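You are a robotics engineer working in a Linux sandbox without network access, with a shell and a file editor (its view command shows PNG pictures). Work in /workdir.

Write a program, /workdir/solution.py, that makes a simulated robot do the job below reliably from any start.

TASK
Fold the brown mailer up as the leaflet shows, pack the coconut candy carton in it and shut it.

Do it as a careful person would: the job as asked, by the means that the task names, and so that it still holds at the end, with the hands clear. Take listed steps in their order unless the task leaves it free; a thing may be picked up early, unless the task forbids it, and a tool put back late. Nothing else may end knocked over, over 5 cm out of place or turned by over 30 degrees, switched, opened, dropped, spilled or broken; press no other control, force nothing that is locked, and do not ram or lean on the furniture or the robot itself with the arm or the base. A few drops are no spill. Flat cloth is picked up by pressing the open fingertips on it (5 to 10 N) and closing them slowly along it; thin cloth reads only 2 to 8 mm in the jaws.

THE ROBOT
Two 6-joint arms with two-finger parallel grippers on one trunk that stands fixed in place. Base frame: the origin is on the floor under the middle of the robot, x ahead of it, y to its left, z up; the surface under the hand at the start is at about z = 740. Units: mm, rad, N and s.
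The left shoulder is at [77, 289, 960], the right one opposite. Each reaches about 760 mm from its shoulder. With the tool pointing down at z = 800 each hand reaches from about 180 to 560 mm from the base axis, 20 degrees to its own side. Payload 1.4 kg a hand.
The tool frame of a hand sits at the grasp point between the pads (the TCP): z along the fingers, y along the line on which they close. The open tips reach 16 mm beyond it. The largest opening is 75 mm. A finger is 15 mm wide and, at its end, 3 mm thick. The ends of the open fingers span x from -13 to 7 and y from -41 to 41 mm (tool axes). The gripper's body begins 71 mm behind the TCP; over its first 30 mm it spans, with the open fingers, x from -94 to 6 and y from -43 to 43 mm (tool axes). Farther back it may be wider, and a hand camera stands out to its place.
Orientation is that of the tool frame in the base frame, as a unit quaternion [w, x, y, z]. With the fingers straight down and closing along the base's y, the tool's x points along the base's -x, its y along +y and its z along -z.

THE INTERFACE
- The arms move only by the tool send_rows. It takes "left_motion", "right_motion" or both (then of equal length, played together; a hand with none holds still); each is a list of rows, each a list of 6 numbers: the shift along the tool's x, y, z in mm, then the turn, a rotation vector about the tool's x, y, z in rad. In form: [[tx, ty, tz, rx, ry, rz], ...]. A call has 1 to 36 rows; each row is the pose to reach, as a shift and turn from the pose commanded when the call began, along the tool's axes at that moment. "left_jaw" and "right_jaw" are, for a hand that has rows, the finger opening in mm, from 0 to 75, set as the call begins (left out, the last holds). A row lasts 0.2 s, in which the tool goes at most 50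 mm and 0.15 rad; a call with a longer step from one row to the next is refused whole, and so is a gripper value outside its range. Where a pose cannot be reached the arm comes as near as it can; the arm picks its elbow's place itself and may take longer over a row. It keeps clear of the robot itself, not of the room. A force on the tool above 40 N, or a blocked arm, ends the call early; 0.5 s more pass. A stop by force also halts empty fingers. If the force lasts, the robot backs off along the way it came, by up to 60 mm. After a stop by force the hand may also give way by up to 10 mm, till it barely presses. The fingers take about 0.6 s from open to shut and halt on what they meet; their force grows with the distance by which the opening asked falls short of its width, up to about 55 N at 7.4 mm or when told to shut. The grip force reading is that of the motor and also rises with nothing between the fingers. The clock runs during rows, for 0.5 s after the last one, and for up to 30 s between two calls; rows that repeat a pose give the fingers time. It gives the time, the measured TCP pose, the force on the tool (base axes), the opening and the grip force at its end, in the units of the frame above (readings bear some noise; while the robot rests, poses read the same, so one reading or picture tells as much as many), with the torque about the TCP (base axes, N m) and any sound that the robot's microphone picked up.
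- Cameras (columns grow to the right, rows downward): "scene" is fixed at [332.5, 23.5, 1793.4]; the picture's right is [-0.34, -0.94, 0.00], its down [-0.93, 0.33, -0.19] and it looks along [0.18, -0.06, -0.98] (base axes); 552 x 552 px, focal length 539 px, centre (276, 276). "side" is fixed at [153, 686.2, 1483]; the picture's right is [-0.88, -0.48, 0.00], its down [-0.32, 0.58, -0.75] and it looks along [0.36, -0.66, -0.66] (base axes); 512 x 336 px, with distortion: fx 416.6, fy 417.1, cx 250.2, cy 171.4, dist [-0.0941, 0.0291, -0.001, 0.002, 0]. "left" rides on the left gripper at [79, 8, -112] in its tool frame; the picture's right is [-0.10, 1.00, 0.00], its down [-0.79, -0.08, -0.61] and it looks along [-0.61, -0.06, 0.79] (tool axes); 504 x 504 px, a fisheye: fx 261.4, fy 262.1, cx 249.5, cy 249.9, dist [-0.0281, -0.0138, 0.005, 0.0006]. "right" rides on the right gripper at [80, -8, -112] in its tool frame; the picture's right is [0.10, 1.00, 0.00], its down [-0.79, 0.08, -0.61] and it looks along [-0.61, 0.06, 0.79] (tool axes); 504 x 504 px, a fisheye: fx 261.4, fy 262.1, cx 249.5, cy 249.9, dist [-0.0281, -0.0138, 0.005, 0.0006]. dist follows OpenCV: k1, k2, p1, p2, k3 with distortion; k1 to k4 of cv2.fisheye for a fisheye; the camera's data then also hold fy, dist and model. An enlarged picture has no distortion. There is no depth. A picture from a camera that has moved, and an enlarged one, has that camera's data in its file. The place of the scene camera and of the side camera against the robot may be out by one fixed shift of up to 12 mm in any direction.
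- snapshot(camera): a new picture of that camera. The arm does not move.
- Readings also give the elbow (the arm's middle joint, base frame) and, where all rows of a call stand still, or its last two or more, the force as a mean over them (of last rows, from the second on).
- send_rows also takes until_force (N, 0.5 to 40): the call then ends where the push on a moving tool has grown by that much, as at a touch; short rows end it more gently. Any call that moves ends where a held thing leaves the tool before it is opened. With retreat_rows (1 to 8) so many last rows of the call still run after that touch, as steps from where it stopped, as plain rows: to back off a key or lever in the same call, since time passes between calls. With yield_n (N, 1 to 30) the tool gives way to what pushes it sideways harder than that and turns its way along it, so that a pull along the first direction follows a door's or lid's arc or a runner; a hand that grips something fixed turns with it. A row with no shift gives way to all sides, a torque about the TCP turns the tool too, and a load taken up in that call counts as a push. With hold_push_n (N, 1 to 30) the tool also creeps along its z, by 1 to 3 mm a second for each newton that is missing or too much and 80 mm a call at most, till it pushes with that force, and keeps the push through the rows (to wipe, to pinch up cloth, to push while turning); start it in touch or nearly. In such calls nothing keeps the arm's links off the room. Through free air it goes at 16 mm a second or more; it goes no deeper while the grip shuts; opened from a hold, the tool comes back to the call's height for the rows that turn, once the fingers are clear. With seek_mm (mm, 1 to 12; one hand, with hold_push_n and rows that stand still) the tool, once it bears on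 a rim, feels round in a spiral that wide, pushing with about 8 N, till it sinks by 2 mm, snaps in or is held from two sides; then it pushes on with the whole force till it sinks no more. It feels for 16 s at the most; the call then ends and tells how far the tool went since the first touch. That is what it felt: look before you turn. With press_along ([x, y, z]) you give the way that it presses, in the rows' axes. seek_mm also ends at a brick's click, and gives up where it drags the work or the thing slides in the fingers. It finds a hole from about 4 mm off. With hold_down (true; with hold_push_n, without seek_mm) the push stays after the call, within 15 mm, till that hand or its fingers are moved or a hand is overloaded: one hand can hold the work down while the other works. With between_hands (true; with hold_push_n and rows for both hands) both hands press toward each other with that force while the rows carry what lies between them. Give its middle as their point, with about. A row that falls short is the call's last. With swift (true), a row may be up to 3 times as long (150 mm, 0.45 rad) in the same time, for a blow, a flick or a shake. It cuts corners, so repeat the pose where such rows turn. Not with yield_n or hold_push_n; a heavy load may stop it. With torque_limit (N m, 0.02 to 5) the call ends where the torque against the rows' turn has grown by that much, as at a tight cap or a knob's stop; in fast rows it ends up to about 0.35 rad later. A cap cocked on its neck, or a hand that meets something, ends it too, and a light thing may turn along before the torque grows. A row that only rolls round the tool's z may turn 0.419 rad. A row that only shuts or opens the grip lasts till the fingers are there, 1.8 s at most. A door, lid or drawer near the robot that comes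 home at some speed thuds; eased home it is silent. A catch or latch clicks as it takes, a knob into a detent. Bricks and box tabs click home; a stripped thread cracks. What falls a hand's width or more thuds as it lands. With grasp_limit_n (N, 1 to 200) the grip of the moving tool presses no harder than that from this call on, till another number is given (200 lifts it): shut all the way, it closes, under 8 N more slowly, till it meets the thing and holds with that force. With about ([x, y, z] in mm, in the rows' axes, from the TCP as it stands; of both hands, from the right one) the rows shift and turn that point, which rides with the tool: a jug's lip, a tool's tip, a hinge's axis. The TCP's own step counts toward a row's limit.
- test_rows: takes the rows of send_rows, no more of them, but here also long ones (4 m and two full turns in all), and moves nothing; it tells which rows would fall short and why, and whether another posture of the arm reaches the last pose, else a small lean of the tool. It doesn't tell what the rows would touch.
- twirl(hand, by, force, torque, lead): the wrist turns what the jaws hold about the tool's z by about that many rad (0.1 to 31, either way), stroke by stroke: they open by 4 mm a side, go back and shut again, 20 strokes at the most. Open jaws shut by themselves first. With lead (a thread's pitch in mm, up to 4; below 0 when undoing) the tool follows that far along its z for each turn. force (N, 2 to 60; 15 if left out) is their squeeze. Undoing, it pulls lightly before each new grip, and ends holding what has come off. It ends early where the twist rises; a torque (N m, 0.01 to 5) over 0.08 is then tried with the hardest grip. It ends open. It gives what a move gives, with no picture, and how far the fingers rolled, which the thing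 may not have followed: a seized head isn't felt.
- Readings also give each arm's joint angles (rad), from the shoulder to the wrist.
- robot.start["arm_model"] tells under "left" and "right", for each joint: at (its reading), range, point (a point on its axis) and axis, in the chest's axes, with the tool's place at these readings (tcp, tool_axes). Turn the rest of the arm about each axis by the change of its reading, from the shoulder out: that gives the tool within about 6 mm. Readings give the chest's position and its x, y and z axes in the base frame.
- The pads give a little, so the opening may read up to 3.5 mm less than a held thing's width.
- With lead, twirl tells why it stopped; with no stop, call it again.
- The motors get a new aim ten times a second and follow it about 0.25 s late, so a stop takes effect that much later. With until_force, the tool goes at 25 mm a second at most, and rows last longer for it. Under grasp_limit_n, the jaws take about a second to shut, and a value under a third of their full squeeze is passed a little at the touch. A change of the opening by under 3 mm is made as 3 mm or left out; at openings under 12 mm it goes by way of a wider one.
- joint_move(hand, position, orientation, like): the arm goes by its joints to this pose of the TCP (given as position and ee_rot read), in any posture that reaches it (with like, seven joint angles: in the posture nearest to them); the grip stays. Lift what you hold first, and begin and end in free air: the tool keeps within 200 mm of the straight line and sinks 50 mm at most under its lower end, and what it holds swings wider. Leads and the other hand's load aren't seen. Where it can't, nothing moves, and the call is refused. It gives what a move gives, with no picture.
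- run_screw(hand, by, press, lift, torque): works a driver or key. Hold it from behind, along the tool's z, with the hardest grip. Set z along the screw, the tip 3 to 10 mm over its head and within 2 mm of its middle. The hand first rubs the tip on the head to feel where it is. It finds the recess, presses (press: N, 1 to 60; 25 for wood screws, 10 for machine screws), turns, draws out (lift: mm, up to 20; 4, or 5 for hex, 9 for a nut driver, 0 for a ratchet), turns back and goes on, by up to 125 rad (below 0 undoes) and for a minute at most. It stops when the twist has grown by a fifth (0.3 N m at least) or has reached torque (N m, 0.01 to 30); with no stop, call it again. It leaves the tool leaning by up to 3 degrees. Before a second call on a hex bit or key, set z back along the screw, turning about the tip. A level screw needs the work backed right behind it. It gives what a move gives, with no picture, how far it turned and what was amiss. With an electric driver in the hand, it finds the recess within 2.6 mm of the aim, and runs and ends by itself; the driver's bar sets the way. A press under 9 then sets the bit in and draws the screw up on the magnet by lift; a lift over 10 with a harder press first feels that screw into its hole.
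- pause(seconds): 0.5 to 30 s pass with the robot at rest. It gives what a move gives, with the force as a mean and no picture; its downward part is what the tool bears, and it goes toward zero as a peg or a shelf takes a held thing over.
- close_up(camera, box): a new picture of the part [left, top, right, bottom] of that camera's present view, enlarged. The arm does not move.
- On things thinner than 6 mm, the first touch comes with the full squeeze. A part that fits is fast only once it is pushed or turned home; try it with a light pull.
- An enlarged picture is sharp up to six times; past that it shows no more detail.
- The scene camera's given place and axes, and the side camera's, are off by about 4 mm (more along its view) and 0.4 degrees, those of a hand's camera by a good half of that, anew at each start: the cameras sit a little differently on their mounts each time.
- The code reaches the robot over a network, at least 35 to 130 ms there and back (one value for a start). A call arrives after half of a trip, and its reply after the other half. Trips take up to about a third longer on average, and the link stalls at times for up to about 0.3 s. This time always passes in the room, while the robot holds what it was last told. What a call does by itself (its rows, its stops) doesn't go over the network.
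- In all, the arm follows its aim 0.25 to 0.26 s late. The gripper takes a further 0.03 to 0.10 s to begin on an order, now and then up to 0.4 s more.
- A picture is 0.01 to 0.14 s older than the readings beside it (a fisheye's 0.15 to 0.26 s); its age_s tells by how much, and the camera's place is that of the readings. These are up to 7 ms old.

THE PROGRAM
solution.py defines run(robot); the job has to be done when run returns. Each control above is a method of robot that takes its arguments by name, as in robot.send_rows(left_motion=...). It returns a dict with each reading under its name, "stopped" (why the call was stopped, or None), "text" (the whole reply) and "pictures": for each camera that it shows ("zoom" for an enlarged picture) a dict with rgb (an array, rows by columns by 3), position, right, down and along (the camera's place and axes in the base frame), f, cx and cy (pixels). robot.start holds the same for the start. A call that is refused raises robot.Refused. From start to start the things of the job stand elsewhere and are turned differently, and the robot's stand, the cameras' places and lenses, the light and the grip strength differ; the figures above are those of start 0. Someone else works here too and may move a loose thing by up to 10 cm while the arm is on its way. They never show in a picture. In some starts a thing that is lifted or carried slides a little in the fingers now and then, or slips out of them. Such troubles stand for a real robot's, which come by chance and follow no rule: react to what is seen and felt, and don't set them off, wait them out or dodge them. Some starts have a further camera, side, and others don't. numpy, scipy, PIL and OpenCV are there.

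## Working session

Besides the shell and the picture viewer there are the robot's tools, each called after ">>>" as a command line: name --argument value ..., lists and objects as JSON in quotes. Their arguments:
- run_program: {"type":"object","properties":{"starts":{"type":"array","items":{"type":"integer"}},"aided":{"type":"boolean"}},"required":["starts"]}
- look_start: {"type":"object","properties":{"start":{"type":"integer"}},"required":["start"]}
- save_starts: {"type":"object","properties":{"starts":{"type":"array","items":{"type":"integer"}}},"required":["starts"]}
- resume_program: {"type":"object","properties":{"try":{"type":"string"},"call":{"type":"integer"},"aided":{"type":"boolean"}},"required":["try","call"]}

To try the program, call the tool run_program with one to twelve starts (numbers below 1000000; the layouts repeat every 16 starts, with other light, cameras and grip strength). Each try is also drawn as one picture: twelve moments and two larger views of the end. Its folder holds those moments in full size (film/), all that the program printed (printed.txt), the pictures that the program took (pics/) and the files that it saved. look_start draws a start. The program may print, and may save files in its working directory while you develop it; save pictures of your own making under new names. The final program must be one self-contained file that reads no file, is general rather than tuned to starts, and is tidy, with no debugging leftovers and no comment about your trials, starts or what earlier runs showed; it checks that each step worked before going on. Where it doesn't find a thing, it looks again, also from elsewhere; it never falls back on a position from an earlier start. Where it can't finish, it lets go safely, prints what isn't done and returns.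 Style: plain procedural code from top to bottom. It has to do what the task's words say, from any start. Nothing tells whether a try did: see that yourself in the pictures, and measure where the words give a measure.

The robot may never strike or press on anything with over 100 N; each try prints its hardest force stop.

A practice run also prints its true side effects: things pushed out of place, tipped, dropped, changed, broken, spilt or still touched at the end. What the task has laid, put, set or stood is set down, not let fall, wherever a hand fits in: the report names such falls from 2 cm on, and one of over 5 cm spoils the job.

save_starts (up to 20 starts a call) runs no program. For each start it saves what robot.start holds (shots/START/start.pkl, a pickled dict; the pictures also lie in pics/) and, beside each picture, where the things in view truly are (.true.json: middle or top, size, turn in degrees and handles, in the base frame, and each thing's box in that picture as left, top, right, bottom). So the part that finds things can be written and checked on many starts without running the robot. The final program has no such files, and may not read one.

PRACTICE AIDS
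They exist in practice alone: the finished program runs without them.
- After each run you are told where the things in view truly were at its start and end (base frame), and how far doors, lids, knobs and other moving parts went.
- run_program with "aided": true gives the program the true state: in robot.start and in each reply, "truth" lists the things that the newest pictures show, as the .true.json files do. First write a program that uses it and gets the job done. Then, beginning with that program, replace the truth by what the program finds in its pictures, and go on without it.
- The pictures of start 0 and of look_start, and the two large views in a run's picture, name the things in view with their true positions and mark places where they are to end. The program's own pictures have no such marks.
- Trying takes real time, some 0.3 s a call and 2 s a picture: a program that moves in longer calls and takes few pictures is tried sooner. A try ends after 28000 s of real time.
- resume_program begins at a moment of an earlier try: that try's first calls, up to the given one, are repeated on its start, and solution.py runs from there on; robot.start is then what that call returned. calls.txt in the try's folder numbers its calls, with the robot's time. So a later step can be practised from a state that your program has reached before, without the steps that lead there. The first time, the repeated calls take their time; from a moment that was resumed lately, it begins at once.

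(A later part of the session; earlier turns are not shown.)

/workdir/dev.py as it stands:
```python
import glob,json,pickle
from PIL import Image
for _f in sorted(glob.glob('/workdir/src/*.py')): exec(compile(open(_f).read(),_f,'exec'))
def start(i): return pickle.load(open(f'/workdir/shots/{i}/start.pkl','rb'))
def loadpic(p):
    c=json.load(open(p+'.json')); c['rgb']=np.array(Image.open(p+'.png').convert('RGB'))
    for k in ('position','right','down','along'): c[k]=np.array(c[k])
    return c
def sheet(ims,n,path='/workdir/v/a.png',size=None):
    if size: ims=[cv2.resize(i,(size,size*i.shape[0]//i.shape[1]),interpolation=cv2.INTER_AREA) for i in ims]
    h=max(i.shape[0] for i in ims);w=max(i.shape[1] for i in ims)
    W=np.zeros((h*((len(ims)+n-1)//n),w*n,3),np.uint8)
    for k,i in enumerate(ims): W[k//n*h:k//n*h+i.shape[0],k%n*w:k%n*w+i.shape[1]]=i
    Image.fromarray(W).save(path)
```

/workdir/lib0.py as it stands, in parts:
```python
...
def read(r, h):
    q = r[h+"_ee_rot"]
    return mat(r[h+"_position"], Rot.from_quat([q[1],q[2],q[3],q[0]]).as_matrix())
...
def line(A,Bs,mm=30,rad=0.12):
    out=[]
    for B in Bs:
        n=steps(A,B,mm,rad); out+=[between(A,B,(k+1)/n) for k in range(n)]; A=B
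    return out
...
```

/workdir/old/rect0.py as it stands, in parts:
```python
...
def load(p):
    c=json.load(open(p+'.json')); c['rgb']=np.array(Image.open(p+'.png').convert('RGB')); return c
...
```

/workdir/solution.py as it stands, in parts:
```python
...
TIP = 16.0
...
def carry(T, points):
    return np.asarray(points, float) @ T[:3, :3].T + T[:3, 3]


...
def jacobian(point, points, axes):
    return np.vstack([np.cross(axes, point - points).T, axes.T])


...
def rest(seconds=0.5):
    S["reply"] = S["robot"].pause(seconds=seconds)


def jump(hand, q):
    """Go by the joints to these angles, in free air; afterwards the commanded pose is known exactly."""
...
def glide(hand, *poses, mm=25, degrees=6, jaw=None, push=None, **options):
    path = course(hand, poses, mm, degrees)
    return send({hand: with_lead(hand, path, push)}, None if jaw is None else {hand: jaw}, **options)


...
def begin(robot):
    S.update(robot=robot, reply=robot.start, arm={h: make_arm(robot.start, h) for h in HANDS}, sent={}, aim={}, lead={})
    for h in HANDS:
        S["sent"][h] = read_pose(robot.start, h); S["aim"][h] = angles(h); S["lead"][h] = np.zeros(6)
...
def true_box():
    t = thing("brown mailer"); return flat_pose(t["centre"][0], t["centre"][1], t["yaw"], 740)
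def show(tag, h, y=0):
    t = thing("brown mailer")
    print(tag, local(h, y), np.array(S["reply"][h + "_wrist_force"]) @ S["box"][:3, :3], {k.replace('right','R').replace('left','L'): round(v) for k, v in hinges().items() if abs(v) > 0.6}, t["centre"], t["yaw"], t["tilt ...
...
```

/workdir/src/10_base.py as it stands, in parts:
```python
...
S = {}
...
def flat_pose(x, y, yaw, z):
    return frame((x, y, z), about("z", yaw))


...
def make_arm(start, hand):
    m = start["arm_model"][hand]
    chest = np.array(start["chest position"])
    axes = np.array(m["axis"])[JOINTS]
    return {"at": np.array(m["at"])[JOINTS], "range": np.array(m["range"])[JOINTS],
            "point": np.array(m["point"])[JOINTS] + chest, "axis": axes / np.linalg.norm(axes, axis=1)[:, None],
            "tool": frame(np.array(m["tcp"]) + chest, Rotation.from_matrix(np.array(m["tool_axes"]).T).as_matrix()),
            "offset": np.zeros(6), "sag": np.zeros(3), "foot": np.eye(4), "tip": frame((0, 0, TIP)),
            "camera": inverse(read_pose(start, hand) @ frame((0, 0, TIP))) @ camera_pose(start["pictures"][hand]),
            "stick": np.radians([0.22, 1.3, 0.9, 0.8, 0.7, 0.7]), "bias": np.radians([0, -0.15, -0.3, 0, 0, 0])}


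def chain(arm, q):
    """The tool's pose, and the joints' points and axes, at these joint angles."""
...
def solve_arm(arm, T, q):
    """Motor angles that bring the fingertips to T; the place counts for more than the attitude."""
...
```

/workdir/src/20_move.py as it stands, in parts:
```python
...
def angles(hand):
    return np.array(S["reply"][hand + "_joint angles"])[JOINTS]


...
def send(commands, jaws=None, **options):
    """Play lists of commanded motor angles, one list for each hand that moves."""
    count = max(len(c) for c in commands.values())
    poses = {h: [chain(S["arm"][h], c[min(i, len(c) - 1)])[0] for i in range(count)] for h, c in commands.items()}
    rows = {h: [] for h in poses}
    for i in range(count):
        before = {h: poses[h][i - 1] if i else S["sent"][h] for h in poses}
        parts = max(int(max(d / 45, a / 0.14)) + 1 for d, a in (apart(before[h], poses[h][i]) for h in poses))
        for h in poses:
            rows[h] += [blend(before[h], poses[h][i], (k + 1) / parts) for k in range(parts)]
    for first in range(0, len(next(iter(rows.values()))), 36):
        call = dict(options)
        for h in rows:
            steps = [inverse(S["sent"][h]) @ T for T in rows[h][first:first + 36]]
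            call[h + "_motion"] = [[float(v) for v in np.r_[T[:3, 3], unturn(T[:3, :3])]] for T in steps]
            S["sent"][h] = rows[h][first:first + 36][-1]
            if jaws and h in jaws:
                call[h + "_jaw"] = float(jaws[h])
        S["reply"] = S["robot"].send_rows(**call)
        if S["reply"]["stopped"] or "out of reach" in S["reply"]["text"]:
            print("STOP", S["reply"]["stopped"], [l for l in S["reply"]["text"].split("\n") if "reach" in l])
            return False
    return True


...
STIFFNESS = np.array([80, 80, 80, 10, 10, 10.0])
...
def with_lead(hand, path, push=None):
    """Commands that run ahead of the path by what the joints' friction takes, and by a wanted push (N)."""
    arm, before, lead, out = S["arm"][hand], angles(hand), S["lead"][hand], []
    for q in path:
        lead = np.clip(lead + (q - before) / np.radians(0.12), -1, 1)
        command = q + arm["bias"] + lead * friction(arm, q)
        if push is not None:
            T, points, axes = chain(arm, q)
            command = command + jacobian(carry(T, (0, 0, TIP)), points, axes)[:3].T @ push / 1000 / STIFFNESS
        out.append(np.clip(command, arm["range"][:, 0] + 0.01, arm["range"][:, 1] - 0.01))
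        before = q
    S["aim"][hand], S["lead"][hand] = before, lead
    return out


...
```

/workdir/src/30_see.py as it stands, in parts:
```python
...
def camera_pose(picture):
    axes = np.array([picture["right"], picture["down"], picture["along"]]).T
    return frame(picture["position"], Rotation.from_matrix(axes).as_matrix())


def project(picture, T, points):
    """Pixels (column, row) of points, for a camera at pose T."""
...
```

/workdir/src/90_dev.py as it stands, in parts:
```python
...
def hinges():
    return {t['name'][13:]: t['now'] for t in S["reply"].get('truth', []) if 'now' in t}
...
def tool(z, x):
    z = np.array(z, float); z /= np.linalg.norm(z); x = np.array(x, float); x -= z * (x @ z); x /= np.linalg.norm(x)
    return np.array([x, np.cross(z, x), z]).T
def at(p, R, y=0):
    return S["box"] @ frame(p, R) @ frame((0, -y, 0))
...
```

```bash
cd /workdir; cat > t1.py <<'E'
from dev import *
st=start(11); S['arm']=pickle.load(open('arm11.pkl','rb')); S['box']=flat_pose(443,19,-85,740); S['reply']=st
A=S['arm']['right']; print(np.degrees(A['range'])); print(A['point']); print(A['axis'].round(2), np.degrees(A['at']))
for t in (40,50,58):
  for zx in (-.3,-.6,-1):
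    R=tool((zx,np.sin(np.radians(t)),-np.cos(np.radians(t))),(1,0,0))
    q,m,tw=solve_arm(A,at((40,-150,40),R),angles('right')); T,p,a=chain(A,q)
    print(t,zx,np.degrees(q),round(m,1),round(tw,1),p[2],p[3],p[4])
E
python3 t1.py
```

```text
[[-148.  173.]
 [ -88.  118.]
 [   2.  175.]
 [ -88.   88.]
 [   2.  178.]
 [-118.  118.]]
[[  59.9 -300.   919.3]
 [  77.7 -290.9  960.2]
 [ 111.9 -273.6 1221.4]
 [ 336.7 -159.7 1232.6]
 [ 372.  -141.8 1158.6]
 [ 336.5 -159.3 1123.3]]
[[ 0.   0.   1. ]
 [-0.5  0.9  0. ]
 [-0.5  0.9  0. ]
 [-0.5  0.9  0. ]
 [-0.9 -0.5 -0. ]
 [-0.   0.  -1. ]] [26.9  8.3 92.9 78.8 89.3 26.1]
40 -0.3 [ 64.2  19.6 146.4 -23.7 112.  -44.4] 0.0 0.0 [ 107.1 -202.3 1208.9] [158.4 -96.6 985.7] [191.7 -27.7 951.3]
40 -0.6 [ 57.4  18.8 157.4 -45.   96.6 -52. ] 0.0 0.0 [ 116.5 -211.4 1210.1] [ 157.4 -147.6  969.5] [201.4 -78.7 950.4]
40 -1 [ 48.   25.6 164.  -66.3  77.7 -57.3] 0.0 0.0 [ 149.4 -200.4 1198.4] [ 161.7 -186.8  946.8] [ 217.6 -124.7  939.2]
50 -0.3 [ 68.6  25.4 150.9 -40.  121.5 -47. ] 0.1 0.0 [ 108.6 -176.  1198.7] [ 136.3 -105.4  958.1] [165.4 -31.2 931.9]
50 -0.6 [ 61.9  28.2 161.4 -64.9 105.3 -55.6] 0.0 0.0 [ 128.  -172.3 1192.8] [ 136.7 -156.2  941.2] [175.9 -82.6 931.7]
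50 -1 [ 51.9  38.2 166.8 -84.6  84.7 -61.4] 0.3 1.1 [ 172.8 -155.8 1167.7] [ 142.5 -194.5  920.3] [ 194.2 -128.5  916.9]
58 -0.3 [ 71.7  32.8 153.  -55.1 128.8 -50.7] 0.0 0.0 [ 111.1 -145.1 1182. ] [ 122.  -112.3  932.2] [147.7 -34.5 913.8]
58 -0.6 [ 65.2  39.1 162.6 -82.6 111.7 -59.8] 0.0 0.0 [ 138.1 -130.7 1165.1] [ 123.5 -162.4  915.3] [158.6 -86.2 913.8]
58 -1 [ 54.9  46.9 168.1 -84.6  89.9 -65.5] 8.0 6.7 [ 182.4 -125.9 1140.5] [ 129.7 -200.9  905.5] [ 176.8 -133.8  887.5]
```

View /workdir/runs/008_start11/pics/037_zoom.png

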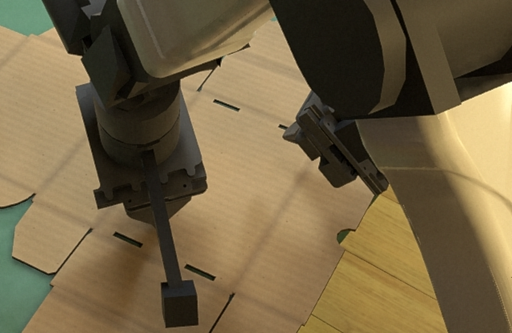

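View /workdir/runs/008_start11/pics/000_side.png

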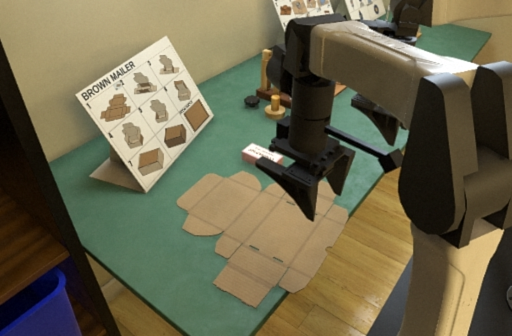

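```bash
cd /workdir; cat > exp.py <<'E'
def run(robot):
    begin(robot); S['arm']=pickle.load(open('/workdir/arm11.pkl','rb')); S['box']=true_box()
    RL=tool((.45,.25,-1),(-1,-1,0))
    jump('left',solve_arm(S['arm']['left'],at((-40,25,80),RL),angles('left'))[0])
    t=np.radians(42); R=tool((-.4,np.sin(t),-np.cos(t)),(1,0,0))
    jump('right',solve_arm(S['arm']['right'],at((50,-140,60),R),angles('right'))[0]); print(np.degrees(angles('right')))
    glide('left',at((-40,25,15),RL),jaw=0); show('above','left')
    glide('left',at((-40,25,3),RL),mm=5,push=np.array([0,0,-8.])); rest(); show('hold','left')
    glide('right',at((40,-135,-28),R),jaw=0); rest(); show('below','right'); robot.snapshot(camera='right')
    def arc(a,r): return at((40,-59-r*np.cos(np.radians(a)),1.5+r*np.sin(np.radians(a))),R)
    glide('right',at((40,-104,-28),R),mm=8); rest(); show('under','right');  robot.snapshot(camera='right')
    for z in (-20,-12,-4,4):
        glide('right',at((40,-102,z),R),mm=4); rest(); show(f'z {z}','right')
    robot.snapshot(camera='right')
    glide('right',*[arc(a,r) for a,r in ((15,42),(30,40))],mm=8); show('30','right')
    last=30
    for top in (45,70,90,110,130,150):
        glide('right',*[arc(a,40) for a in np.arange(last,top+1,5)],mm=8); rest(); show(f'top {top}','right')
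        if top==90: robot.snapshot(camera='right')
        last=max(0,top-70)
        glide('right',*[arc(a,40) for a in np.arange(top,last-1,-10)],mm=8); show(' back','right')
        rest(3); show(' 3s','right')
    rest(10);show(' 13s','right');rest(30);show(' 43s','right')
E
cat src/*.py exp.py > solution.py
cat > pv.py <<'E'
import sys,glob,cv2,numpy as np
from PIL import Image
run=sorted(glob.glob('/workdir/runs/%03d_*'%int(sys.argv[1])))[0]; pat=sys.argv[2] if len(sys.argv)>2 else '*'
n=int(sys.argv[3]) if len(sys.argv)>3 else 4; size=int(sys.argv[4]) if len(sys.argv)>4 else 380
fs=[f for f in sorted(glob.glob(run+'/pics/*'+pat+'.png')) if '/000_' not in f]
if len(sys.argv)>5: fs=eval('fs[%s]'%sys.argv[5])
ims=[]
for f in fs:
    i=np.array(Image.open(f).convert('RGB')); i=cv2.resize(i,(size,size*i.shape[0]//i.shape[1]),interpolation=cv2.INTER_AREA)
    cv2.putText(i,f.split('/')[-1][:-4],(4,14),0,.45,(255,255,0),1); ims.append(i)
h=max(i.shape[0] for i in ims);W=np.zeros((h*((len(ims)+n-1)//n),size*min(n,len(ims)),3),np.uint8)
for k,i in enumerate(ims): W[k//n*h:k//n*h+i.shape[0],k%n*size:k%n*size+size]=i
Image.fromarray(W).save('/workdir/v/a.png'); print(len(ims))
E
```

```text
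(no output)
```

>>> run_program --starts '[11]' --aided true

```text
start 11: the program ran to its end; ended at 128 s after 48 calls; force stops 0; side effects: candy box is still touched; picture: runs/010_start11/film.png
truly, at the start (base frame, mm): brown mailer middle [443.0, 19.0, 741.0], turned -85.0 degrees; coconut candy carton middle [644.0, -161.0, 756.0], turned 1.0 degrees; brown mailer inside top [447.0, 19.0, 743.0], turned -85.0 degrees; brown mailer right front ear middle [367.0, -105.0, 741.0], turned to -0.0 degrees (shut 90.0, open 0.0); brown mailer left front ear middle [346.0, 126.0, 741.0], turned to -0.0 degrees (shut 90.0, open 0.0); brown mailer right wall top middle [456.0, -136.0, 741.0], turned to 0.0 degrees (shut 90.0, open 0.0); brown mailer right inner wall middle [459.0, -167.0, 741.0], turned to 0.0 degrees (shut 90.0, open 0.0); brown mailer left outer wall middle [432.0, 141.0, 741.0], turned to -0.0 degrees (shut 90.0, open 0.0); brown mailer right outer wall middle [454.0, -103.0, 741.0], turned to -0.0 degrees (shut 90.0, open 0.0); brown mailer left wall top middle [429.0, 173.0, 741.0], turned to 0.0 degrees (shut 90.0, open 0.0); brown mailer left inner wall middle [426.0, 204.0, 741.0], turned to 0.0 degrees (shut 90.0, open 0.0); brown mailer front wall middle [355.0, 11.0, 741.0], turned to -0.0 degrees (shut 90.0, open 0.0); brown mailer left back ear middle [519.0, 142.0, 741.0], turned to 0.0 degrees (shut 90.0, open 0.0); brown mailer right back ear middle [539.0, -89.0, 741.0], turned to 0.0 degrees (shut 90.0, open 0.0); brown mailer back wall middle [530.0, 26.0, 741.0], turned to -0.0 degrees (shut 90.0, open 0.0); brown mailer left lid wing middle [608.0, 137.0, 741.0], turned to 0.0 degrees (shut 90.0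, open 0.0)
truly, at the end (base frame, mm): brown mailer middle [447.0, 17.0, 741.0], turned -83.0 degrees; coconut candy carton middle [644.0, -161.0, 756.0], turned 1.0 degrees; brown mailer inside top [451.0, 18.0, 743.0], turned -83.0 degrees; brown mailer left outer wall middle [432.0, 139.0, 742.0], turned to 0.0 degrees (shut 90.0, open 0.0); brown mailer front wall middle [360.0, 6.0, 741.0], turned to -0.0 degrees (shut 90.0, open 0.0); brown mailer back wall middle [534.0, 28.0, 741.0], turned to 0.0 degrees (shut 90.0, open 0.0); brown mailer right front ear middle [375.0, -109.0, 742.0], turned to 0.0 degrees (shut 90.0, open 0.0); brown mailer left back ear middle [518.0, 143.0, 742.0], turned to 0.0 degrees (shut 90.0, open 0.0); brown mailer left wall top middle [428.0, 171.0, 742.0], turned to -0.0 degrees (shut 90.0, open 0.0); brown mailer left front ear middle [346.0, 121.0, 742.0], turned to 0.0 degrees (shut 90.0, open 0.0); brown mailer right outer wall middle [462.0, -105.0, 741.0], turned to -0.0 degrees (shut 90.0, open 0.0); brown mailer left inner wall middle [424.0, 202.0, 742.0], turned to -0.0 degrees (shut 90.0, open 0.0); brown mailer right wall top middle [466.0, -137.0, 741.0], turned to -0.0 degrees (shut 90.0, open 0.0); brown mailer lid middle [620.0, 39.0, 741.0], turned to -0.0 degrees (shut 90.0, open 0.0); brown mailer left lid wing middle [608.0, 142.0, 742.0], turned to 0.0 degrees (shut 90.0, open 0.0); brown mailer right inner wall middle [470.0, -168.0, 741.0], turned to 0.0 degrees (shut 90.0, open 0.0)
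truly, parts that move: brown mailer right front ear turns from 90 (shut) to 0 (open) degrees: -0 at the start, -0 to -0 on the way, 0 at the end; brown mailer left front ear turns from 90 (shut) to 0 (open) degrees: -0 at the start, -0 to -0 on the way, 0 at the end; brown mailer right wall top turns from 90 (shut) to 0 (open) degrees: 0 at the start, 0 to 0 on the way, -0 at the end; brown mailer right inner wall turns from 90 (shut) to 0 (open) degrees: 0 at the start, 0 to 0 on the way, 0 at the end; brown mailer left outer wall turns from 90 (shut) to 0 (open) degrees: -0 at the start, -0 to -0 on the way, 0 at the end; brown mailer right outer wall turns from 90 (shut) to 0 (open) degrees: -0 at the start, -0 to -0 on the way, -0 at the end; brown mailer left wall top turns from 90 (shut) to 0 (open) degrees: 0 at the start, 0 to 0 on the way, -0 at the end; brown mailer left inner wall turns from 90 (shut) to 0 (open) degrees: 0 at the start, 0 to 0 on the way, -0 at the end
[ 59.6  12.9 151.3 -24.1 104.9 -46.6]
above [-42.6  19.   11.7] [ 0.3 -0.6  1.8] {} [443.0, 19.0, 741.0] -85.0  
hold [-45.4  16.    0.6] [-0.5 -1.3 13.5] {} [443.0, 19.0, 741.0] -85.0  
STOP None ["right hand out of reach, approached as far as the arm can: row 4 (row 4: the arm would meet the robot's body; short by 18.0 mm and 0.0 rad)"]
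below [  39.7 -133.5  -10.3] [ 1.9 -0.4  3.4] {} [443.0, 19.0, 741.0] -85.0  
under [  41.1 -109.5  -14.4] [ 1.7 -4.2  3.6] {} [444.0, 18.0, 741.0] -84.0  
z -20 [  40.7 -108.5   -7.7] [-1.8 -2.9 -6.2] {'front wall': 5} [444.0, 18.0, 741.0] -84.0  
z -12 [  43.1 -110.1   -1.3] [-3.6  0.7 -6.9] {'front wall': 8} [445.0, 18.0, 741.0] -84.0  
z -4 [  44.  -111.     3.4] [-2.5  1.2 -7.5] {'front wall': 8} [446.0, 18.0, 741.0] -83.0  
z 4 [  43.1 -106.8   18.8] [-1.1 -0.9 -2. ] {} [447.0, 17.0, 741.0] -83.0  
30 [ 36.7 -93.2  40.3] [ 1.  -0.8 -3.8] {} [447.0, 17.0, 741.0] -83.0  
top 45 [ 37.9 -86.9  48.2] [ 0.1 -2.  -3.9] {} [447.0, 17.0, 741.0] -83.0  
 back [  42.9 -101.9   19.6] [0.5 1.4 3. ] {} [447.0, 17.0, 741.0] -83.0  
 3s [  42.4 -101.1   20.7] [0.1 1.2 2.7] {} [447.0, 17.0, 741.0] -83.0  
top 70 [ 39.2 -72.7  56.9] [-1.  -1.4 -4.1] {} [447.0, 17.0, 741.0] -83.0  
 back [  43.9 -100.3   18. ] [0.9 0.3 3.5] {} [447.0, 17.0, 741.0] -83.0  
 3s [ 41.6 -99.4  19.5] [0.9 0.9 3. ] {} [447.0, 17.0, 741.0] -83.0  
top 90 [ 39.  -59.9  60. ] [ 2.5 -3.9  1.5] {} [447.0, 17.0, 741.0] -83.0  
 back [ 44.4 -97.7  31.3] [0.2 0.8 2.5] {} [447.0, 17.0, 741.0] -83.0  
 3s [ 43.2 -97.   32.6] [0.4 1.6 2.5] {} [447.0, 17.0, 741.0] -83.0  
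top 110 [ 39.3 -47.3  56.4] [ 2.6 -4.1  3.2] {} [447.0, 17.0, 741.0] -83.0  
 back [ 42.8 -91.5  44.6] [-1.2  1.3  3.3] {} [447.0, 17.0, 741.0] -83.0  
 3s [ 41.5 -91.3  45.6] [-0.4  0.6  2.7] {} [447.0, 17.0, 741.0] -83.0  
top 130 [ 40.  -35.3  50.3] [ 1.7 -4.2  2.2] {} [447.0, 17.0, 741.0] -83.0  
 back [ 44.3 -81.7  51. ] [-1.   2.7 -0.3] {} [447.0, 17.0, 741.0] -83.0  
 3s [ 43.5 -80.3  52.5] [-1.1  1.6 -0.6] {} [447.0, 17.0, 741.0] -83.0  
top 150 [ 39.5 -27.2  38.6] [ 1.7 -3.3  2.5] {} [447.0, 17.0, 741.0] -83.0  
 back [ 42.8 -66.2  57.4] [-2.9  4.4 -2.6] {} [447.0, 17.0, 741.0] -83.0  
 3s [ 43.7 -66.3  57.2] [-2.1  3.2 -2.5] {} [447.0, 17.0, 741.0] -83.0  
 13s [ 43.1 -66.8  57.8] [-0.9  2.8 -2.9] {} [447.0, 17.0, 741.0] -83.0  
 43s [ 42.6 -67.3  59.1] [-1.   1.7 -1.7] {} [447.0, 17.0, 741.0] -83.0
```

```bash
cd /workdir; python3 - <<'E'
import re
s=open('src/20_move.py').read()
s=s.replace('''    for q in path:
        lead =''','''    pushes = np.broadcast_to(np.zeros(3) if push is None else push, (len(path), 3))
    for q, push in zip(path, pushes):
        lead =''').replace('''        if push is not None:
            T, points, axes = chain(arm, q)
            command = command + jacobian(carry(T, (0, 0, TIP)), points, axes)[:3].T @ push / 1000 / STIFFNESS
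''','''        T, points, axes = chain(arm, q)
        command = command + jacobian(carry(T, (0, 0, TIP)), points, axes)[:3].T @ push / 1000 / STIFFNESS
''')
s=s.replace('''    count = max(len(c) for c in commands.values())
''','''    count = max(len(c) for c in commands.values())
    for h in commands:
        S.setdefault("command", {})[h] = commands[h][-1]
''')
open('src/20_move.py','w').write(s)
s=open('src/90_dev.py').read()
s+='''LOG=[]
def log(h):
    r=S["reply"]; LOG.append(dict(h=h,cmd=S["command"][h],q=angles(h),F=r[h+"_wrist_force"],M=r[h+"_wrist_torque"],lead=S["lead"][h],hinges=hinges(),t=r["time"]))
    pickle.dump(LOG,open("log.pkl","wb"))
def track(h,poses,pushes,jaw=None,**o):
    q=S["aim"][h]; path=[]
    for T in poses:
        q,m,tw=solve_arm(S["arm"][h],T,q); path.append(q)
    ok=send({h:with_lead(h,path,np.array(pushes,float)@S["box"][:3,:3].T)},None if jaw is None else {h:jaw},**o); log(h); return ok
'''
open('src/90_dev.py','w').write(s)
E
cat > exp.py <<'E'
def run(robot):
    begin(robot); S['arm']=pickle.load(open('/workdir/arm11.pkl','rb')); S['box']=true_box()
    RL=tool((.45,.0,-1),(-1,-1,0))
    jump('left',solve_arm(S['arm']['left'],at((-20,15,80),RL),angles('left'))[0])
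    t=np.radians(20); R=tool((-.25,np.sin(t),-np.cos(t)),(1,0,0))
    jump('right',solve_arm(S['arm']['right'],at((40,-140,60),R),angles('right'))[0]); print(np.degrees(angles('right')))
    glide('left',at((-20,15,15),RL),jaw=0); show('above','left')
    glide('left',at((-20,15,3),RL),mm=5,push=np.array([0,0,-14.])); rest(); show('hold','left'); log('left')
    glide('right',at((40,-132,-12),R),jaw=0); rest(); show('below','right')
    glide('right',at((40,-119,-12),R),mm=4); rest(); show('touch','right'); robot.snapshot(camera='right')
    def u(a): return np.array([0,-np.cos(np.radians(a)),np.sin(np.radians(a))])
    def arc(a,r): return at(np.array([40,-59,1.5])+r*u(a),R)
    def edge(a): return at(np.array([40,-59,1.5])+57*u(a)+[0,-1,-13],R)
    track('right',[edge(0)]*3,[-k*u(0) for k in (2,4,6)]); show('preload','right')
    for a in (5,10,15,20,30,40,50):
        track('right',[edge(a-2.5),edge(a)],[-6*u(a)+min(3,a/5)*u(a+90)]*2); show(f'a {a}','right')
    robot.snapshot(camera='right')
    track('right',[arc(35,60),arc(20,65),arc(0,70)],[(0,0,0)]*3); show('off','right'); rest(3); show(' 3s','right')
    glide('right',arc(0,45),mm=8); show('in','right')
    last=0
    for top in (45,70,90,110,130,150):
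        glide('right',*[arc(a,45) for a in np.arange(last,top+1,5)],mm=8,push=S['box'][:3,:3]@u(top+90)*3); rest(); show(f'top {top}','right'); log('right')
        if top==90: robot.snapshot(camera='right')
        last=max(0,top-70)
        glide('right',*[arc(a,45) for a in np.arange(top,last-1,-10)],mm=8); show(' back','right')
        rest(3); show(' 3s','right')
    rest(10);show(' 13s','right');rest(30);show(' 43s','right')
E
cat src/*.py exp.py > solution.py
```

```text
(no output)
```

>>> run_program --starts '[11]' --aided true

```text
start 11: the program ran to its end; ended at 134 s after 49 calls; force stops 0; side effects: candy box is still touched; picture: runs/011_start11/film.png
truly, at the start (base frame, mm): brown mailer middle [443.0, 19.0, 741.0], turned -85.0 degrees; coconut candy carton middle [644.0, -161.0, 756.0], turned 1.0 degrees; brown mailer inside top [447.0, 19.0, 743.0], turned -85.0 degrees; brown mailer right front ear middle [367.0, -105.0, 741.0], turned to -0.0 degrees (shut 90.0, open 0.0); brown mailer left front ear middle [346.0, 126.0, 741.0], turned to -0.0 degrees (shut 90.0, open 0.0); brown mailer right wall top middle [456.0, -136.0, 741.0], turned to 0.0 degrees (shut 90.0, open 0.0); brown mailer right inner wall middle [459.0, -167.0, 741.0], turned to 0.0 degrees (shut 90.0, open 0.0); brown mailer left outer wall middle [432.0, 141.0, 741.0], turned to -0.0 degrees (shut 90.0, open 0.0); brown mailer right outer wall middle [454.0, -103.0, 741.0], turned to -0.0 degrees (shut 90.0, open 0.0); brown mailer left wall top middle [429.0, 173.0, 741.0], turned to 0.0 degrees (shut 90.0, open 0.0); brown mailer left inner wall middle [426.0, 204.0, 741.0], turned to 0.0 degrees (shut 90.0, open 0.0); brown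 mailer front wall middle [355.0, 11.0, 741.0], turned to -0.0 degrees (shut 90.0, open 0.0); brown mailer left back ear middle [519.0, 142.0, 741.0], turned to 0.0 degrees (shut 90.0, open 0.0); brown mailer right back ear middle [539.0, -89.0, 741.0], turned to 0.0 degrees (shut 90.0, open 0.0); brown mailer back wall middle [530.0, 26.0, 741.0], turned to -0.0 degrees (shut 90.0, open 0.0); brown mailer left lid wing middle [608.0, 137.0, 741.0], turned to 0.0 degrees (shut 90.0, open 0.0)
truly, at the end (base frame, mm): brown mailer middle [451.0, 17.0, 741.0], turned -80.0 degrees; coconut candy carton middle [644.0, -161.0, 756.0], turned 1.0 degrees; brown mailer inside top [455.0, 17.0, 743.0], turned -80.0 degrees; brown mailer front wall middle [365.0, 2.0, 744.0], turned to 5.2 degrees (shut 90.0, open 0.0); brown mailer back wall middle [538.0, 31.0, 741.0], turned to 0.0 degrees (shut 90.0, open 0.0); brown mailer left outer wall middle [431.0, 137.0, 742.0], turned to 0.0 degrees (shut 90.0, open 0.0); brown mailer right front ear middle [385.0, -112.0, 744.0], turned to 0.0 degrees (shut 90.0, open 0.0); brown mailer left back ear middle [517.0, 145.0, 742.0], turned to 0.0 degrees (shut 90.0, open 0.0); brown mailer left wall top middle [425.0, 169.0, 742.0], turned to -0.0 degrees (shut 90.0, open 0.0); brown mailer left front ear middle [347.0, 117.0, 744.0], turned to -0.0 degrees (shut 90.0, open 0.0); brown mailer right outer wall middle [472.0, -104.0, 742.0], turned to 0.0 degrees (shut 90.0, open 0.0); brown mailer left inner wall middle [420.0, 201.0, 742.0], turned to -0.0 degrees (shut 90.0, open 0.0); brown mailer right wall top middle [477.0, -136.0, 742.0], turned to -0.0 degrees (shut 90.0, open 0.0); brown mailer right back ear middle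 [556.0, -83.0, 742.0], turned to 0.0 degrees (shut 90.0, open 0.0); brown mailer lid middle [623.0, 46.0, 741.0], turned to -0.0 degrees (shut 90.0, open 0.0); brown mailer right inner wall middle [482.0, -167.0, 742.0], turned to -0.0 degrees (shut 90.0, open 0.0)
truly, parts that move: brown mailer right front ear turns from 90 (shut) to 0 (open) degrees: -0 at the start, -0 to -0 on the way, 0 at the end; brown mailer left front ear turns from 90 (shut) to 0 (open) degrees: -0 at the start, -0 to -0 on the way, -0 at the end; brown mailer right wall top turns from 90 (shut) to 0 (open) degrees: 0 at the start, 0 to 0 on the way, -0 at the end; brown mailer right inner wall turns from 90 (shut) to 0 (open) degrees: 0 at the start, 0 to 0 on the way, -0 at the end; brown mailer left outer wall turns from 90 (shut) to 0 (open) degrees: -0 at the start, -0 to -0 on the way, 0 at the end; brown mailer right outer wall turns from 90 (shut) to 0 (open) degrees: -0 at the start, -0 to -0 on the way, 0 at the end; brown mailer left wall top turns from 90 (shut) to 0 (open) degrees: 0 at the start, 0 to 0 on the way, -0 at the end; brown mailer left inner wall turns from 90 (shut) to 0 (open) degrees: 0 at the start, 0 to 0 on the way, -0 at the end

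a 15 [  36.9 -110.     3.9] [-0.8 -5.8 -7.5] {'front wall': 12} [444.0, 19.0, 741.0] -84.0  
a 20 [  40.  -107.4    5.5] [ 0.5 -4.2 -7.1] {'front wall': 14} [446.0, 18.0, 741.0] -83.0  
a 30 [  41.8 -104.8   11.6] [-0.  -4.8 -7.7] {'front wall': 18} [447.0, 18.0, 741.0] -83.0  
a 40 [  45.2 -100.6   17.5] [-0.3 -4.9 -7.7] {'front wall': 23} [450.0, 17.0, 741.0] -81.0  
a 50 [ 47.9 -98.4  20. ] [-0.1 -3.8 -7.6] {'front wall': 24} [451.0, 17.0, 741.0] -80.0  
off [  47.3 -133.7   -2.9] [0.6 1.8 1.7] {'front wall': 7} [451.0, 17.0, 741.0] -80.0  
 3s [  42.2 -128.8   -1. ] [0.8 1.2 1.6] {'front wall': 7} [451.0, 17.0, 741.0] -80.0  
in [  38.9 -105.6    1. ] [ 3.6 -3.3  1.7] {'front wall': 6} [451.0, 17.0, 741.0] -80.0  
top 45 [ 27.3 -71.5  49.4] [-0.8 -0.4 -2.3] {'front wall': 8} [451.0, 17.0, 741.0] -80.0  
 back [  40.8 -103.8    6.5] [0.5 0.6 4.5] {'front wall': 3} [451.0, 17.0, 741.0] -80.0  
 3s [  41.  -103.8    6.2] [0.7 0.1 3.2] {'front wall': 3} [451.0, 17.0, 741.0] -80.0  
top 70 [ 32.  -53.8  58.4] [ 2.8 -5.1 -0.2] {'front wall': 5} [451.0, 17.0, 741.0] -80.0  
 back [  42.8 -104.     2.8] [ 0.4 -0.2  4. ] {} [451.0, 17.0, 741.0] -80.0  
 3s [  42.4 -103.5    3. ] [-0.5  0.1  4.2] {} [451.0, 17.0, 741.0] -80.0  
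top 90 [ 33.8 -39.   59.1] [ 3.3 -5.   1.4] {'front wall': 5} [451.0, 17.0, 741.0] -80.0  
 back [  42.1 -102.8   16.1] [-0.3  0.5  2.6] {'front wall': 5} [451.0, 17.0, 741.0] -80.0  
 3s [  39.9 -101.3   17. ] [0.3 0.2 1.7] {'front wall': 5} [451.0, 17.0, 741.0] -80.0  
top 110 [ 37.5 -28.9  50.7] [ 3.9 -6.   1.5] {'front wall': 5} [451.0, 17.0, 741.0] -80.0  
 back [ 42.  -95.   29.4] [-0.4  1.2  2. ] {'front wall': 5} [451.0, 17.0, 741.0] -80.0  
 3s [ 40.8 -93.9  29.9] [0.6 1.2 2.3] {'front wall': 5} [451.0, 17.0, 741.0] -80.0  
top 130 [ 40.5 -21.7  37.1] [ 2.4 -5.3  1.5] {'front wall': 5} [451.0, 17.0, 741.0] -80.0  
 back [ 40.7 -81.4  40. ] [-2.8  4.4 -2.2] {'front wall': 5} [451.0, 17.0, 741.0] -80.0  
 3s [ 40.  -80.9  40. ] [-3.3  4.4 -1.6] {'front wall': 5} [451.0, 17.0, 741.0] -80.0  
top 150 [ 42.  -20.7  19.1] [ 3.3 -5.1  2.2] {'front wall': 5} [451.0, 17.0, 741.0] -80.0  
 back [ 40.  -67.5  44.3] [-3.5  4.3 -1.8] {'front wall': 5} [451.0, 17.0, 741.0] -80.0  
 3s [ 39.9 -66.4  45.8] [-1.5  4.9 -1.5] {'front wall': 5} [451.0, 17.0, 741.0] -80.0  
 13s [ 39.8 -67.5  45.8] [-2.5  4.1 -1.2] {'front wall': 5} [451.0, 17.0, 741.0] -80.0  
 43s [ 39.8 -68.4  46.7] [-1.3  2.9 -1.5] {'front wall': 5} [451.0, 17.0, 741.0] -80.0
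```

```bash
cd /workdir; head -9 runs/011_start11/printed.txt; python3 pv.py 11 right 3 450; python3 - <<'E'
from dev import *
L=pickle.load(open('runs/011_start11/log.pkl','rb')); st=start(11)
for l in L:
    A=make_arm(st,l['h']); T,p,a=chain(A,l['q']); J=jacobian(T[:3,3],p,a); J[:3]/=1000
    tau=J.T@np.r_[l['F'],l['M']]; d=l['cmd']-l['q']
    print(l['h'][0],np.degrees(d).round(1),' '.join('%5.2f'%v for v in -tau),'|',' '.join('%5.0f'%v for v in -tau/d))
E
```

```text
[ 54.5  16.7 127.   16.6  93.3 -39.1]
above [-22.3   9.   11.6] [ 0.5 -0.5  1.8] {} [443.0, 19.0, 741.0] -85.0  
hold [-26.2   6.7  -0.8] [ 0.5  1.2 17.4] {} [443.0, 19.0, 741.0] -85.0  
below [  40.3 -135.7  -14.5] [-0.1 -1.4  2.2] {} [443.0, 19.0, 741.0] -85.0  
touch [  38.  -118.2  -11.7] [ 2.1 -3.5  2.1] {} [443.0, 19.0, 741.0] -85.0  
preload [  37.2 -112.8   -9.2] [ 2.3 -8.8  0.8] {} [443.0, 19.0, 741.0] -85.0  
a 5 [  37.5 -113.2   -5.1] [-3.6 -2.9 -5.8] {'front wall': 4} [443.0, 19.0, 741.0] -85.0  
a 10 [  36.8 -111.    -0.5] [-1.5 -3.7 -6.8] {'front wall': 8} [444.0, 19.0, 741.0] -84.0  
a 15 [  36.9 -110.     3.9] [-0.8 -5.8 -7.5] {'front wall': 12} [444.0, 19.0, 741.0] -84.0  
3
l [-0.2  6.1  2.3 -0.5  3.8 -1.6]  0.17  7.66  4.22  0.26  0.84 -0.31 |   -41    72   104   -32    13    11
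r [-1.2  0.4 -2.1 -4.5  3.1 -2.1] -1.43 -1.37 -3.22 -1.72  0.68 -0.43 |    66  -198    86    22    13    12
r [-1.3 -2.3 -1.2 -4.4  3.2 -2. ] -1.69 -1.85 -0.92 -0.20  1.03 -0.29 |    75    47    43     3    18     8
r [-1.2 -2.5 -2.  -4.1  3.4 -2.2] -1.30 -2.61 -2.03 -0.73  0.96 -0.36 |    60    59    58    10    16     9
r [-1.3 -2.8 -2.7 -4.6  3.6 -2.3] -1.58 -3.28 -3.07 -1.24  1.04 -0.44 |    68    68    64    15    16    11
r [-1.  -3.  -3.1 -3.7  3.4 -2.1] -0.80 -3.12 -2.95 -1.20  0.73 -0.37 |    45    59    55    19    12    10
r [-1.1 -3.1 -3.  -3.3  2.9 -2.2] -1.10 -3.32 -3.13 -1.24  0.89 -0.43 |    57    62    60    22    18    11
r [-1.  -3.  -2.6 -3.6  2.3 -1.8] -1.22 -3.32 -3.11 -1.22  0.83 -0.35 |    72    63    68    20    21    11
r [-1.  -3.  -2.6 -3.2  2.  -1.9] -0.90 -3.21 -2.88 -1.09  0.69 -0.29 |    51    61    62    19    20     9
r [ 0.6  0.7  0.6 -2.6  1.1  1.2]  0.45  0.68  0.64  0.23 -0.26  0.19 |    46    59    58    -5   -14     9
r [-0.4 -1.4 -0.9  0.6  0.3 -0.8] -0.28 -0.79 -0.46 -0.08  0.21 -0.17 |    41    33    29    -7    36    13
r [-0.5  1.2 -1.2  0.8 -0.8 -1. ] -0.20 -0.83 -2.13 -1.19  0.05 -0.29 |    21   -41   101   -84    -4    16
r [-0.3  1.3 -1.1  0.9 -0.4 -0.7]  0.08 -0.24 -1.79 -1.15 -0.15 -0.27 |   -14   -10    91   -75    22    23
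r [-0.4  1.3 -1.2  0.8 -0.8 -0.9]  0.09 -0.38 -2.18 -1.39 -0.16 -0.27 |   -12   -17   105  -102    11    17
r [-0.3  1.3 -1.1 -0.9 -0.7 -1. ] -0.27 -0.37 -1.84 -1.24  0.00 -0.25 |    52   -16    95    80    -0    14
r [-0.4  1.2 -0.8 -1.4 -0.5 -0.9]  0.07 -0.24 -1.86 -1.30 -0.11 -0.21 |   -11   -11   134    54    14    13
```

View /workdir/v/a.png

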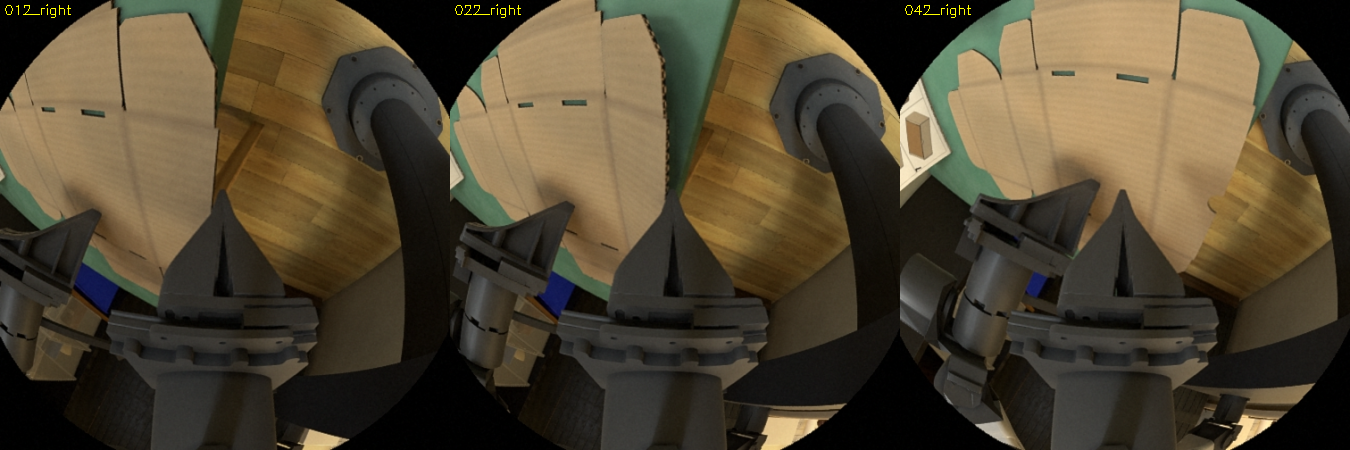

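```bash
cd /workdir
cat > top2.py <<'E'
from dev import *
ims=[]
for i in range(16):
    st=start(i); c=st['pictures']['scene']
    xs=np.arange(900,50,-2.6); ys=np.arange(600,-500,-2.6)
    X,Y=np.meshgrid(xs,ys,indexing='ij'); P=np.stack([X,Y,0*X+740],-1)
    uv=project(c,camera_pose(c),P).astype(np.float32)
    im=cv2.remap(c['rgb'],uv[...,0],uv[...,1],cv2.INTER_LINEAR)
    px=lambda x,y:(int((600-y)/2.6),int((900-x)/2.6))
    for x in range(200,900,200): cv2.line(im,px(x,600),px(x,-500),(255,255,255),1) if x==400 else cv2.line(im,px(x,20),px(x,-20),(255,255,255),1)
    cv2.line(im,px(900,0),px(50,0),(255,255,255),1)
    cv2.circle(im,px(400,80),int(254/2.6),(255,0,0),1)
    cv2.putText(im,str(i),(4,20),0,.7,(255,255,0),2); ims.append(im)
sheet(ims,4)
E
python3 top2.py
```

```text
(no output)
```

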